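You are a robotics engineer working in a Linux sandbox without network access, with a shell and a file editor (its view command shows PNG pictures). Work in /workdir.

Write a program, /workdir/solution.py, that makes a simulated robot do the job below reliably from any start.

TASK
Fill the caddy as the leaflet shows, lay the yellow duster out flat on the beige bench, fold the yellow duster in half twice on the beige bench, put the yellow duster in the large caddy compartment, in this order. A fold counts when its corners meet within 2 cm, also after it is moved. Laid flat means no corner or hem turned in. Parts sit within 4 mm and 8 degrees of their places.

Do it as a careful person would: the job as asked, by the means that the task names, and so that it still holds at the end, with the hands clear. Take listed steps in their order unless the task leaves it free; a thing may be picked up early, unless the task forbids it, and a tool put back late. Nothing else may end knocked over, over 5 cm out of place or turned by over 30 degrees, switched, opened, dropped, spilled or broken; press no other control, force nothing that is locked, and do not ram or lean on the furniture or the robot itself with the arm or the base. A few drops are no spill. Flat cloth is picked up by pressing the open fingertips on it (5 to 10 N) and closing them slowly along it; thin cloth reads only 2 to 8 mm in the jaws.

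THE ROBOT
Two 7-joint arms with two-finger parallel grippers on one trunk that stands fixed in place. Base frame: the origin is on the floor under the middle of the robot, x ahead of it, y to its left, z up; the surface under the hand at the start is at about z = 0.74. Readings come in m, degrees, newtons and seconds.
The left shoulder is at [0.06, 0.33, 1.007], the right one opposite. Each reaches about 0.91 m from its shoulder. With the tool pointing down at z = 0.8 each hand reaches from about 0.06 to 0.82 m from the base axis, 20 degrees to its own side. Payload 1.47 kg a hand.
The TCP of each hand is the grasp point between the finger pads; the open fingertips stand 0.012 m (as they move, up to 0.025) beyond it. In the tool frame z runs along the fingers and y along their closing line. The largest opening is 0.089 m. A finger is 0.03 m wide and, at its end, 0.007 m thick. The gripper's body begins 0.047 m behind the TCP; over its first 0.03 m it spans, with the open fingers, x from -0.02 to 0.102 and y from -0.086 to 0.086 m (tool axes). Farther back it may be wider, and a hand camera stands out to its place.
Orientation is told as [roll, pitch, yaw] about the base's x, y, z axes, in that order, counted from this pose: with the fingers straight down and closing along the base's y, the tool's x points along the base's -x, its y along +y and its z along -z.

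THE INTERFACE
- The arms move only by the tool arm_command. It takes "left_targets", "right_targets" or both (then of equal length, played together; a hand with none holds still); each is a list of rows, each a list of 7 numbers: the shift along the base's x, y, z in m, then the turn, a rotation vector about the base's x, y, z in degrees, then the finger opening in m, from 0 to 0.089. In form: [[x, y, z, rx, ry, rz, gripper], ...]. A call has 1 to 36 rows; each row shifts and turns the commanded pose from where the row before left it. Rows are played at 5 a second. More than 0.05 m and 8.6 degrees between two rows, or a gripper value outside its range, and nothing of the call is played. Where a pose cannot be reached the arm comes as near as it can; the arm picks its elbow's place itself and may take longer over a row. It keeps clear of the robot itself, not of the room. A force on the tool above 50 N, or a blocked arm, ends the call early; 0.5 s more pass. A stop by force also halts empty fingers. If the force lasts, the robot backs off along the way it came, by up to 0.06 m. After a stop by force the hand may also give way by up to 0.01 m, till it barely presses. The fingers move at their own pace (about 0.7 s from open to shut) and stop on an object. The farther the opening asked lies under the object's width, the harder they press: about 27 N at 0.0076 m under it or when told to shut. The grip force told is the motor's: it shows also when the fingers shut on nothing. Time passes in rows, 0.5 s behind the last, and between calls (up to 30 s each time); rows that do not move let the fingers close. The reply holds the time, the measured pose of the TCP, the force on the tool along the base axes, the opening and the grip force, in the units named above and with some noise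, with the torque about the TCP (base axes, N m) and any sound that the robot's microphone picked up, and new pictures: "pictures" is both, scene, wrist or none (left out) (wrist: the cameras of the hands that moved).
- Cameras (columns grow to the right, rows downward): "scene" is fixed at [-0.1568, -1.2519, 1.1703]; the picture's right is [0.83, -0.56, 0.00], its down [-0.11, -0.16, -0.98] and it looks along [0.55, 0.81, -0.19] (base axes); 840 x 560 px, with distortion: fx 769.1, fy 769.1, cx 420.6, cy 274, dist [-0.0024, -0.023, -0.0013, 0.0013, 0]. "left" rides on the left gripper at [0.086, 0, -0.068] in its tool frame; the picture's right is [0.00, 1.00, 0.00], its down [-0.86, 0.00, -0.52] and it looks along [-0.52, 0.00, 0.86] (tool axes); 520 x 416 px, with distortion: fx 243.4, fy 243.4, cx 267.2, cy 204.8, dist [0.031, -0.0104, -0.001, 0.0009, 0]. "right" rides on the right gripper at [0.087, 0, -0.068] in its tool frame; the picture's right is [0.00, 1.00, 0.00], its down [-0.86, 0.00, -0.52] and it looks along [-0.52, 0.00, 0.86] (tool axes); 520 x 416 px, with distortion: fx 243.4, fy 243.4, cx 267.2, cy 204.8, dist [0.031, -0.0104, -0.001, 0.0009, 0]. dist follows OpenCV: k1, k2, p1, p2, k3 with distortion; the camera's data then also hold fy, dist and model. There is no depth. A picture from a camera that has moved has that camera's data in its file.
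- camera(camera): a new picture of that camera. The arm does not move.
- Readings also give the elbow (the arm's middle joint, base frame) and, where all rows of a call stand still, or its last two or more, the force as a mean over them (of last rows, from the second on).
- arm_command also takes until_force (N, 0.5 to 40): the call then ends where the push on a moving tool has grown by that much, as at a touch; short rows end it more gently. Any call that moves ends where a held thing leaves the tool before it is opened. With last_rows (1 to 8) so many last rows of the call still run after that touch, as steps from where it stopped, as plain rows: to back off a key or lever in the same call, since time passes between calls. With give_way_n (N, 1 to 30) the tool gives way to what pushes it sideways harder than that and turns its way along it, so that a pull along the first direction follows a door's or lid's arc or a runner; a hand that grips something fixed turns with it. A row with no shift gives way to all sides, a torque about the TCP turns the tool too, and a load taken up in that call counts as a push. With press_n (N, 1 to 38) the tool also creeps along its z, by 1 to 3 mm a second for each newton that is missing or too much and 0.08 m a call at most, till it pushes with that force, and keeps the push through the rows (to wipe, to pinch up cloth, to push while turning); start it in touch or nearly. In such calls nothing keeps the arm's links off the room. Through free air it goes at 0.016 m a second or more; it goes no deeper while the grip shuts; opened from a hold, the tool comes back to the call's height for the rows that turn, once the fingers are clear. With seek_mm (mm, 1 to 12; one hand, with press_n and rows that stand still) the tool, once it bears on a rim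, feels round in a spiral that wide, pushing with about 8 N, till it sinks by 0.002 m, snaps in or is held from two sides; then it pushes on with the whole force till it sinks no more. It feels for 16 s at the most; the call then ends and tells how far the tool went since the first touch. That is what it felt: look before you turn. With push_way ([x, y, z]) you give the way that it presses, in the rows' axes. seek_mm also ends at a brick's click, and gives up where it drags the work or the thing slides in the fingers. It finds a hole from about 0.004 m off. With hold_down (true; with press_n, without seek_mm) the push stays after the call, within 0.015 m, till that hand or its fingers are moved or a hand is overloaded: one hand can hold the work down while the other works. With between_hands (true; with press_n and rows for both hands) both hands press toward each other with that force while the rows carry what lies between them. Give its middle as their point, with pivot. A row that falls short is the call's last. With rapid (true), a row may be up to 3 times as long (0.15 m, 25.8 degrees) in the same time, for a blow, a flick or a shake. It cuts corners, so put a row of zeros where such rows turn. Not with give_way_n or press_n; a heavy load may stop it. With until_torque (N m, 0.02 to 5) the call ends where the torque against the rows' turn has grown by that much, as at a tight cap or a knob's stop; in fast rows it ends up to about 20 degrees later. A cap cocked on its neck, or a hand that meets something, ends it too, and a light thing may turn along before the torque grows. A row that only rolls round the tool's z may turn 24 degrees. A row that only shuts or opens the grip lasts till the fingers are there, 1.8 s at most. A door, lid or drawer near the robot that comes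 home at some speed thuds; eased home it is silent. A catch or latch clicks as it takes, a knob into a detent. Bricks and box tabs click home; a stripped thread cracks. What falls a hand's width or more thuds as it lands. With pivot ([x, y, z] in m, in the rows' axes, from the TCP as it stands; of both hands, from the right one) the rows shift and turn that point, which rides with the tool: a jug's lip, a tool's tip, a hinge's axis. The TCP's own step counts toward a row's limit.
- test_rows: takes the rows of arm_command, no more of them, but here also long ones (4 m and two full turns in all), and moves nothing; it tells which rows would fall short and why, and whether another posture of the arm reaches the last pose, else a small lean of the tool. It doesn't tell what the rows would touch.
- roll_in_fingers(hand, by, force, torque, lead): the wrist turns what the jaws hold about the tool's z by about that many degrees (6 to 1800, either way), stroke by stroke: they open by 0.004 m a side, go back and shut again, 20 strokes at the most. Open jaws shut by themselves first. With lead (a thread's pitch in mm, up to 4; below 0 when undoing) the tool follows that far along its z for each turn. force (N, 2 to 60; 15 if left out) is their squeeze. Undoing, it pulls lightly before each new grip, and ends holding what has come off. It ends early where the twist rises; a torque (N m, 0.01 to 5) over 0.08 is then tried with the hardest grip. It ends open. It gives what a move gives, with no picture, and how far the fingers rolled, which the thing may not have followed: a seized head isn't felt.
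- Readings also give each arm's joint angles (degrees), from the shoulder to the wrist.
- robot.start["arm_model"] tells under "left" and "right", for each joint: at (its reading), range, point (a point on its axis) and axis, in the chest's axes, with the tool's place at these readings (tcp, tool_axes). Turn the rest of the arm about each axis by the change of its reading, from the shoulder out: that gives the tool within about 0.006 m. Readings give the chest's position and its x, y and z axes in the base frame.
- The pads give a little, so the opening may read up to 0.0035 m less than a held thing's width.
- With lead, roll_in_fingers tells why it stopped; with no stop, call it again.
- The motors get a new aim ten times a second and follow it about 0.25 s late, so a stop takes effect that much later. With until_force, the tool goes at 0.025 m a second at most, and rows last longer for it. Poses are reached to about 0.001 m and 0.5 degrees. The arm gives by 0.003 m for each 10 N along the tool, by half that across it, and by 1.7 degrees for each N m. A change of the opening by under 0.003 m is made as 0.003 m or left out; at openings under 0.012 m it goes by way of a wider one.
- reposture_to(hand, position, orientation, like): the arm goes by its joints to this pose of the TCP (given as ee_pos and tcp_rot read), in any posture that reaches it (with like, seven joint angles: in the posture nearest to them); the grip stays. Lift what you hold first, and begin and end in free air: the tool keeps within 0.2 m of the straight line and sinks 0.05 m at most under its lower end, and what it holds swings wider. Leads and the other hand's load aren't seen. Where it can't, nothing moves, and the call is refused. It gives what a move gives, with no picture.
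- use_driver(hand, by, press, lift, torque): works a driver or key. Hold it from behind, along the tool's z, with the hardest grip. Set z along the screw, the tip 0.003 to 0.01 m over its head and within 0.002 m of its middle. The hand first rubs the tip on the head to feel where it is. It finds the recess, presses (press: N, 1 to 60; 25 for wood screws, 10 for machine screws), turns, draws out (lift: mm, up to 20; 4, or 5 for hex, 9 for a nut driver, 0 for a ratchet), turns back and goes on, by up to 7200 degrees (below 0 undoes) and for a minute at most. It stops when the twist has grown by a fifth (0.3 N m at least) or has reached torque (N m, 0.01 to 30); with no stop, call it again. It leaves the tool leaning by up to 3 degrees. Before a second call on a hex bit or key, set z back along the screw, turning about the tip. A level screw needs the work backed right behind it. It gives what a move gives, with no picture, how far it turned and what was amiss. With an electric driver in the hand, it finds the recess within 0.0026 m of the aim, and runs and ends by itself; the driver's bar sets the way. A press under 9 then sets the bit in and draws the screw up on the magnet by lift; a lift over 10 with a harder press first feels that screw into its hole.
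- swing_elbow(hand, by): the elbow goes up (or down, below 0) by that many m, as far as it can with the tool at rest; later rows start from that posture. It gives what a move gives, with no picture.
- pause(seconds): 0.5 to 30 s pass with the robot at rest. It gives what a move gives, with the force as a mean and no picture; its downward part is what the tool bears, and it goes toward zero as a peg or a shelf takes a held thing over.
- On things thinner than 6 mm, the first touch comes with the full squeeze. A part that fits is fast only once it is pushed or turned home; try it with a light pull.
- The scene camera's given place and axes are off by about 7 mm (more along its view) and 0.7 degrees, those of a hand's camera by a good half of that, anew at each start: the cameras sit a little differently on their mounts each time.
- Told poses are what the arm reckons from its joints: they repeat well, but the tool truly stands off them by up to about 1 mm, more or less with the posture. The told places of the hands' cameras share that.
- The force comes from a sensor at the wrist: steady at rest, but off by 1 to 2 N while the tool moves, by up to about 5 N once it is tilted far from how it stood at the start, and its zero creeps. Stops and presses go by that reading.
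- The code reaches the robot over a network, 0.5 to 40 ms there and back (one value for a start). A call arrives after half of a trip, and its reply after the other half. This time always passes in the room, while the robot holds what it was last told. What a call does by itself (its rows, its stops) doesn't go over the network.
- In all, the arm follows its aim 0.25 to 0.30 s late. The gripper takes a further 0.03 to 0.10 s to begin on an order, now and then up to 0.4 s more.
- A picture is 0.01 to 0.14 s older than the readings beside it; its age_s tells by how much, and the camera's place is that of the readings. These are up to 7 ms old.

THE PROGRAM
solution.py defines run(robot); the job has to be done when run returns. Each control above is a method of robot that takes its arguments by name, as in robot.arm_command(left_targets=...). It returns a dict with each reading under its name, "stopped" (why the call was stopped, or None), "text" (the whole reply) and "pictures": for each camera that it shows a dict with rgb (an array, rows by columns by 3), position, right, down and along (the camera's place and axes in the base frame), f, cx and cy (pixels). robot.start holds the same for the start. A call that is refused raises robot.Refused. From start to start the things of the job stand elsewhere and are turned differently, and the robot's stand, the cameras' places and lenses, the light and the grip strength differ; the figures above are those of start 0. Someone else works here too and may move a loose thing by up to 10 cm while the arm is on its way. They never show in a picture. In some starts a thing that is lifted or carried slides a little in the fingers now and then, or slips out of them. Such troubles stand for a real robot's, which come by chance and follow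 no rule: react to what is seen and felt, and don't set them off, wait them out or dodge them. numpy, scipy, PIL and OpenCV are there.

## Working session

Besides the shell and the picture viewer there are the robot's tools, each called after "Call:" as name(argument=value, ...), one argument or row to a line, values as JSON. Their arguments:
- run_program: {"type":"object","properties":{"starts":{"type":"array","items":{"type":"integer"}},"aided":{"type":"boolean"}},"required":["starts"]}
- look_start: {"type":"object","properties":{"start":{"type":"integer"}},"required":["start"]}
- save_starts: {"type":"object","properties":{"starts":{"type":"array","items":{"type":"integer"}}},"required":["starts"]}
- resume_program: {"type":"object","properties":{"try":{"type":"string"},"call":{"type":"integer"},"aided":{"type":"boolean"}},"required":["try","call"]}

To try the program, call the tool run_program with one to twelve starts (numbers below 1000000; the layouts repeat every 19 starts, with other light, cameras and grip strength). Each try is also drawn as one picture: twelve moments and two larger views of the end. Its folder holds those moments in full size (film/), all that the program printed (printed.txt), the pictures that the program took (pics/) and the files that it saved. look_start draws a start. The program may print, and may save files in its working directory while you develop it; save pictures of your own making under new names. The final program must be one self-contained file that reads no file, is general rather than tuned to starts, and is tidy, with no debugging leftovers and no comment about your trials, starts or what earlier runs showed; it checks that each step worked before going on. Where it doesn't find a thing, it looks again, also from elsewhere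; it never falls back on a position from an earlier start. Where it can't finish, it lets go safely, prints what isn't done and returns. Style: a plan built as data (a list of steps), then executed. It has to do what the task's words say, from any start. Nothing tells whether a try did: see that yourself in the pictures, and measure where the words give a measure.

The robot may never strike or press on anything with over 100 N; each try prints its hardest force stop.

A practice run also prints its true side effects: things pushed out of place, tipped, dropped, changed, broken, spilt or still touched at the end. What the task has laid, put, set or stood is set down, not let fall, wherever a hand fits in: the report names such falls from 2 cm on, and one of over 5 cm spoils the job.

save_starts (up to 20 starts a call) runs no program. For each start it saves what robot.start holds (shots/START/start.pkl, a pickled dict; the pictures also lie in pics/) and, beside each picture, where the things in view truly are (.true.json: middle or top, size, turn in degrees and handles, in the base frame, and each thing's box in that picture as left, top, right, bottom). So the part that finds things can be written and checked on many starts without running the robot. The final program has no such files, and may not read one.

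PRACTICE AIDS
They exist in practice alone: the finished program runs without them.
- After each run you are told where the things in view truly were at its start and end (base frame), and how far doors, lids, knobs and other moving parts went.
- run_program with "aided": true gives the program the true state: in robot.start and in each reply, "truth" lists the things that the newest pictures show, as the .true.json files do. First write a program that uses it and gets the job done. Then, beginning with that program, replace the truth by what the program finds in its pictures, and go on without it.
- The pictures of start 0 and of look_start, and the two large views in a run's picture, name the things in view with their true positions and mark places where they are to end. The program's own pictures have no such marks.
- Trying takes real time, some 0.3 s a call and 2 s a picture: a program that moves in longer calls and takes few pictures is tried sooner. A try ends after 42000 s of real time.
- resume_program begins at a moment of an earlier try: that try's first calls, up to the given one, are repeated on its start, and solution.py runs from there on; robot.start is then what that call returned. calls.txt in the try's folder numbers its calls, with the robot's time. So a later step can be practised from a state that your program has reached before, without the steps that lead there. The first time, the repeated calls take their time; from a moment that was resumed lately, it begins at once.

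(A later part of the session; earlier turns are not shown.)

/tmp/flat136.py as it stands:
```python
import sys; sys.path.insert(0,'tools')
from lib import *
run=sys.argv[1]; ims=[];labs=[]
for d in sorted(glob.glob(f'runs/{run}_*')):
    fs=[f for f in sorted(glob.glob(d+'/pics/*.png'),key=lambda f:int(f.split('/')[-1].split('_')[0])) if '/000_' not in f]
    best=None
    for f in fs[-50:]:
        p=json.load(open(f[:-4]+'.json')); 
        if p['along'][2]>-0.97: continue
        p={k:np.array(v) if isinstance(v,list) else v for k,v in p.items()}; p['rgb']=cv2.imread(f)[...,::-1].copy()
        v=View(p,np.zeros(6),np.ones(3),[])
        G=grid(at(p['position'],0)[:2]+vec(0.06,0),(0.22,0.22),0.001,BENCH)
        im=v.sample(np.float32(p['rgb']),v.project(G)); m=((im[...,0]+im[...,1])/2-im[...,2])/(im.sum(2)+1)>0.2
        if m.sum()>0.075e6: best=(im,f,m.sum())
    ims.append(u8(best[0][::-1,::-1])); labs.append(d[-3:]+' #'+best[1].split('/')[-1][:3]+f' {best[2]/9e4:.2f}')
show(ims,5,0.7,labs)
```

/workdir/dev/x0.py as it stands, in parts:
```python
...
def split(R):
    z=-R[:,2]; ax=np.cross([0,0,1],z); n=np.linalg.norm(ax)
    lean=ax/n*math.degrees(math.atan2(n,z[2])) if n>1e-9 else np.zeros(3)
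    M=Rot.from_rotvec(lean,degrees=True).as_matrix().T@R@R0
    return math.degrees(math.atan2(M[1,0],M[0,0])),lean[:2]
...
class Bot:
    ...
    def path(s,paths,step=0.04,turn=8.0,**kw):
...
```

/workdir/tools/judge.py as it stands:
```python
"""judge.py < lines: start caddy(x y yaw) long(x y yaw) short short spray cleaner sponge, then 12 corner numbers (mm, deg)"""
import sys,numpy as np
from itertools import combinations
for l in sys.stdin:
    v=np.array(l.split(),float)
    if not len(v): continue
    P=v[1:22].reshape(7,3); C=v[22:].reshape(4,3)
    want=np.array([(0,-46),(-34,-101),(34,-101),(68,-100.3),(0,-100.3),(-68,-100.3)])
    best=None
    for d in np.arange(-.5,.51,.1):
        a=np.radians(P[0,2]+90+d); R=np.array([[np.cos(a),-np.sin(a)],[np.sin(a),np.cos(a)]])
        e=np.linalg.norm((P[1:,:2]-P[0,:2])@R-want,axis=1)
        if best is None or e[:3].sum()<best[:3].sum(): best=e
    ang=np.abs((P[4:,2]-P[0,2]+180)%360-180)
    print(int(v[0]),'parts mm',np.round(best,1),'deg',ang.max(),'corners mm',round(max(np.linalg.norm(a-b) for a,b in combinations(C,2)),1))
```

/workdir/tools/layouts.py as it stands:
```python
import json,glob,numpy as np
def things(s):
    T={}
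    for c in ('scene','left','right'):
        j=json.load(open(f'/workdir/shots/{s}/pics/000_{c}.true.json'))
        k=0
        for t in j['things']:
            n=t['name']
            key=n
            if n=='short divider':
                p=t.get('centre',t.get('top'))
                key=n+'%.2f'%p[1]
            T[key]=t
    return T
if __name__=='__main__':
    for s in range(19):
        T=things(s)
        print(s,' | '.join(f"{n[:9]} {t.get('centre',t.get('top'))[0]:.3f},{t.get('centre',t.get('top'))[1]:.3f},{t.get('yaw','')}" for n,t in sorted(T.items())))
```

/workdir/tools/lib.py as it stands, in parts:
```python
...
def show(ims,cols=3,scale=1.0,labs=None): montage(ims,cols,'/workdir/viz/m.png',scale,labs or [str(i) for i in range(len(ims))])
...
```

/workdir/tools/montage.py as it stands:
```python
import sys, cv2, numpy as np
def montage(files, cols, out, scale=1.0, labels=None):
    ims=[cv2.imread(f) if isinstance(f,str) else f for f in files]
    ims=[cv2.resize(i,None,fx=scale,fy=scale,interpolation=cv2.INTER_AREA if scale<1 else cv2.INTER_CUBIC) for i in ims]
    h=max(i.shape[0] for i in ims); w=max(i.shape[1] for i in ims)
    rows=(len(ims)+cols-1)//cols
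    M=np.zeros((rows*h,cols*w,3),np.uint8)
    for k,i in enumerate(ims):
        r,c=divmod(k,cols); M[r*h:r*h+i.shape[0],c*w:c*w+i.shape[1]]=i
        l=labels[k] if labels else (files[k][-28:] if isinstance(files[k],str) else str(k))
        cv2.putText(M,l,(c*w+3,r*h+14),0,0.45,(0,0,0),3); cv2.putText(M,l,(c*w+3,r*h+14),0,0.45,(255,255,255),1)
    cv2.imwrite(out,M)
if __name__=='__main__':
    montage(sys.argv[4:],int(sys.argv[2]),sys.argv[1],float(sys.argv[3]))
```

```bash
cd /workdir && python tools/judge.py <<'EOF'
660 520 461 -90 521 415 -180 487 360 -90 555 360 -90 589 360 -89 521 361 -89 454 361 -90 455 589 754 456 591 752 454 588 752 450 584 745
661 621 409 -90 621 363 -180 587 308 -89 654 308 90 689 309 -90 620 309 -89 552 309 -89 536 534 745 542 528 750 539 535 748 538 530 747
662 520 510 -90 520 464 -180 486 408 -90 553 409 -90 587 409 -91 520 409 -92 452 409 -90 443 634 745 449 626 755 448 637 750 445 630 747
663 513 381 -91 513 335 179 478 281 89 546 279 -91 580 280 -91 512 281 -90 444 281 -91 446 506 750 447 508 748 446 508 747 447 506 745
664 662 399 -88 664 353 -178 632 296 92 701 299 -88 734 301 -88 666 299 -88 599 297 -87 579 520 745 585 518 752 583 526 752 579 521 747
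665 665 255 -90 665 209 0 631 154 -90 698 154 -90 732 157 -92 666 156 -91 599 155 -90 584 381 745 590 378 751 588 383 748 586 379 748
666 520 409 -90 520 363 180 486 308 -90 554 308 90 589 308 -92 520 309 -92 453 308 -90 437 533 745 443 528 751 442 536 748 438 531 747
667 672 459 -90 672 413 180 638 358 -90 706 358 -90 741 358 -87 672 360 -91 605 358 -90 587 582 745 595 580 750 592 587 748 590 575 747
668 562 489 -89 563 443 -179 530 387 -89 598 388 -88 633 390 -92 565 389 -87 497 386 -89 491 616 747 495 618 747 494 616 749 491 610 745
669 616 351 -89 617 305 1 583 249 91 652 250 -89 685 251 -89 618 250 -90 549 249 -89 537 475 745 542 472 750 541 474 748 538 474 747
EOF
python /tmp/flat136.py 139; cp viz/m.png viz/flat.png; python - <<'EOF'
import sys; sys.path.insert(0,'tools')
from lib import *
d='runs/139_start666'
ns=[l.split()[:2] for l in open(d+'/calls.txt') if 'camera' in l]
fs=[f for f in sorted(glob.glob(d+'/pics/*.png'),key=lambda f:int(f.split('/')[-1].split('_')[0])) if '/000_' not in f]
sel=list(zip(ns,fs))[32:53]
show([cv2.imread(f) for n,f in sel],7,0.4,[n[0]+' '+n[1] for n,f in sel])
EOF
cmp solution.py runs/139_start669/solution.py && echo same; grep -n '#' solution.py | grep -v -- '-----' | head; grep -nE 'truth|pickle|[^_]open\(|print\(' solution.py
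```

```text
660 parts mm [0.6 0.3 0.3 1.3 0.3 1.4] deg 1.0 corners mm 11.6
661 parts mm [0.  0.  1.  0.3 1.  1. ] deg 1.0 corners mm 9.8
662 parts mm [0.1 1.1 0.8 1.  0.7 0.8] deg 2.0 corners mm 14.1
663 parts mm [0.5 0.6 0.7 0.1 0.3 0.4] deg 1.0 corners mm 5.1
664 parts mm [0.  0.8 0.9 0.8 0.4 1.3] deg 1.0 corners mm 10.0
665 parts mm [0.  0.  1.  2.5 1.6 2. ] deg 2.0 corners mm 9.0
666 parts mm [0.  0.  0.  1.2 0.3 1.2] deg 2.0 corners mm 9.8
667 parts mm [0.  0.  0.  1.2 1.3 1.2] deg 3.0 corners mm 12.2
668 parts mm [0.  0.3 0.7 0.9 0.9 1.6] deg 3.0 corners mm 9.2
669 parts mm [0.3 0.8 0.7 1.  0.8 0.9] deg 1.0 corners mm 7.7
same
2086:# Ways to lay hanging cloth, as (x, height): first from the bench's edge, then from where the hands end.
2087:# It goes down as far off the edge as reach allows, since a corner that flares out would land on the bench.
1544:                print(f"Looking again: {lost}.")
2598:            print(f"Could not {names[index]}: {trouble}.")
2614:    print("Not done: " + "; ".join(undone) + "." if undone else "The job is done.")
```

View /workdir/viz/flat.png

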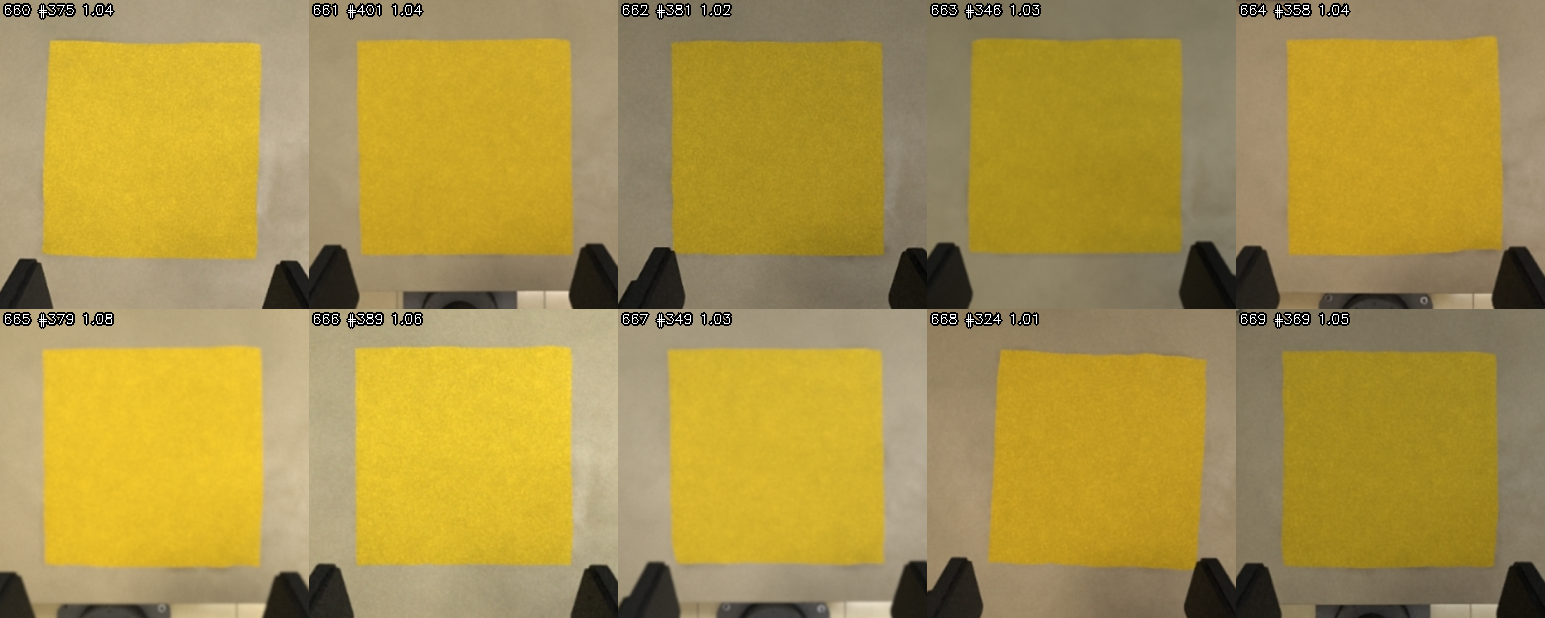

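View /workdir/viz/m.png

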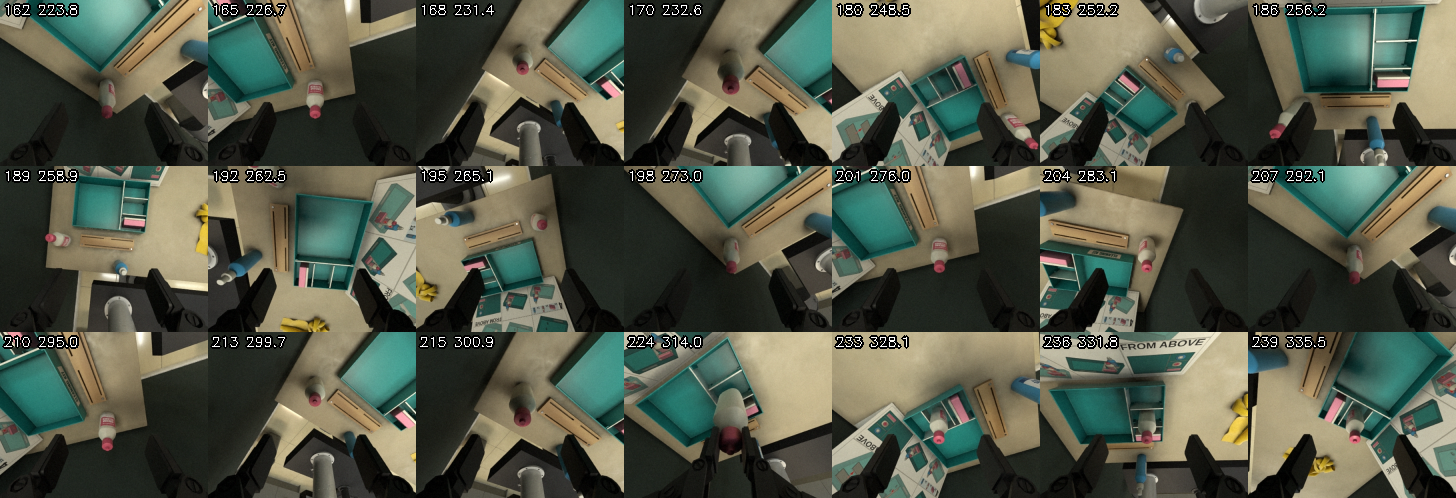

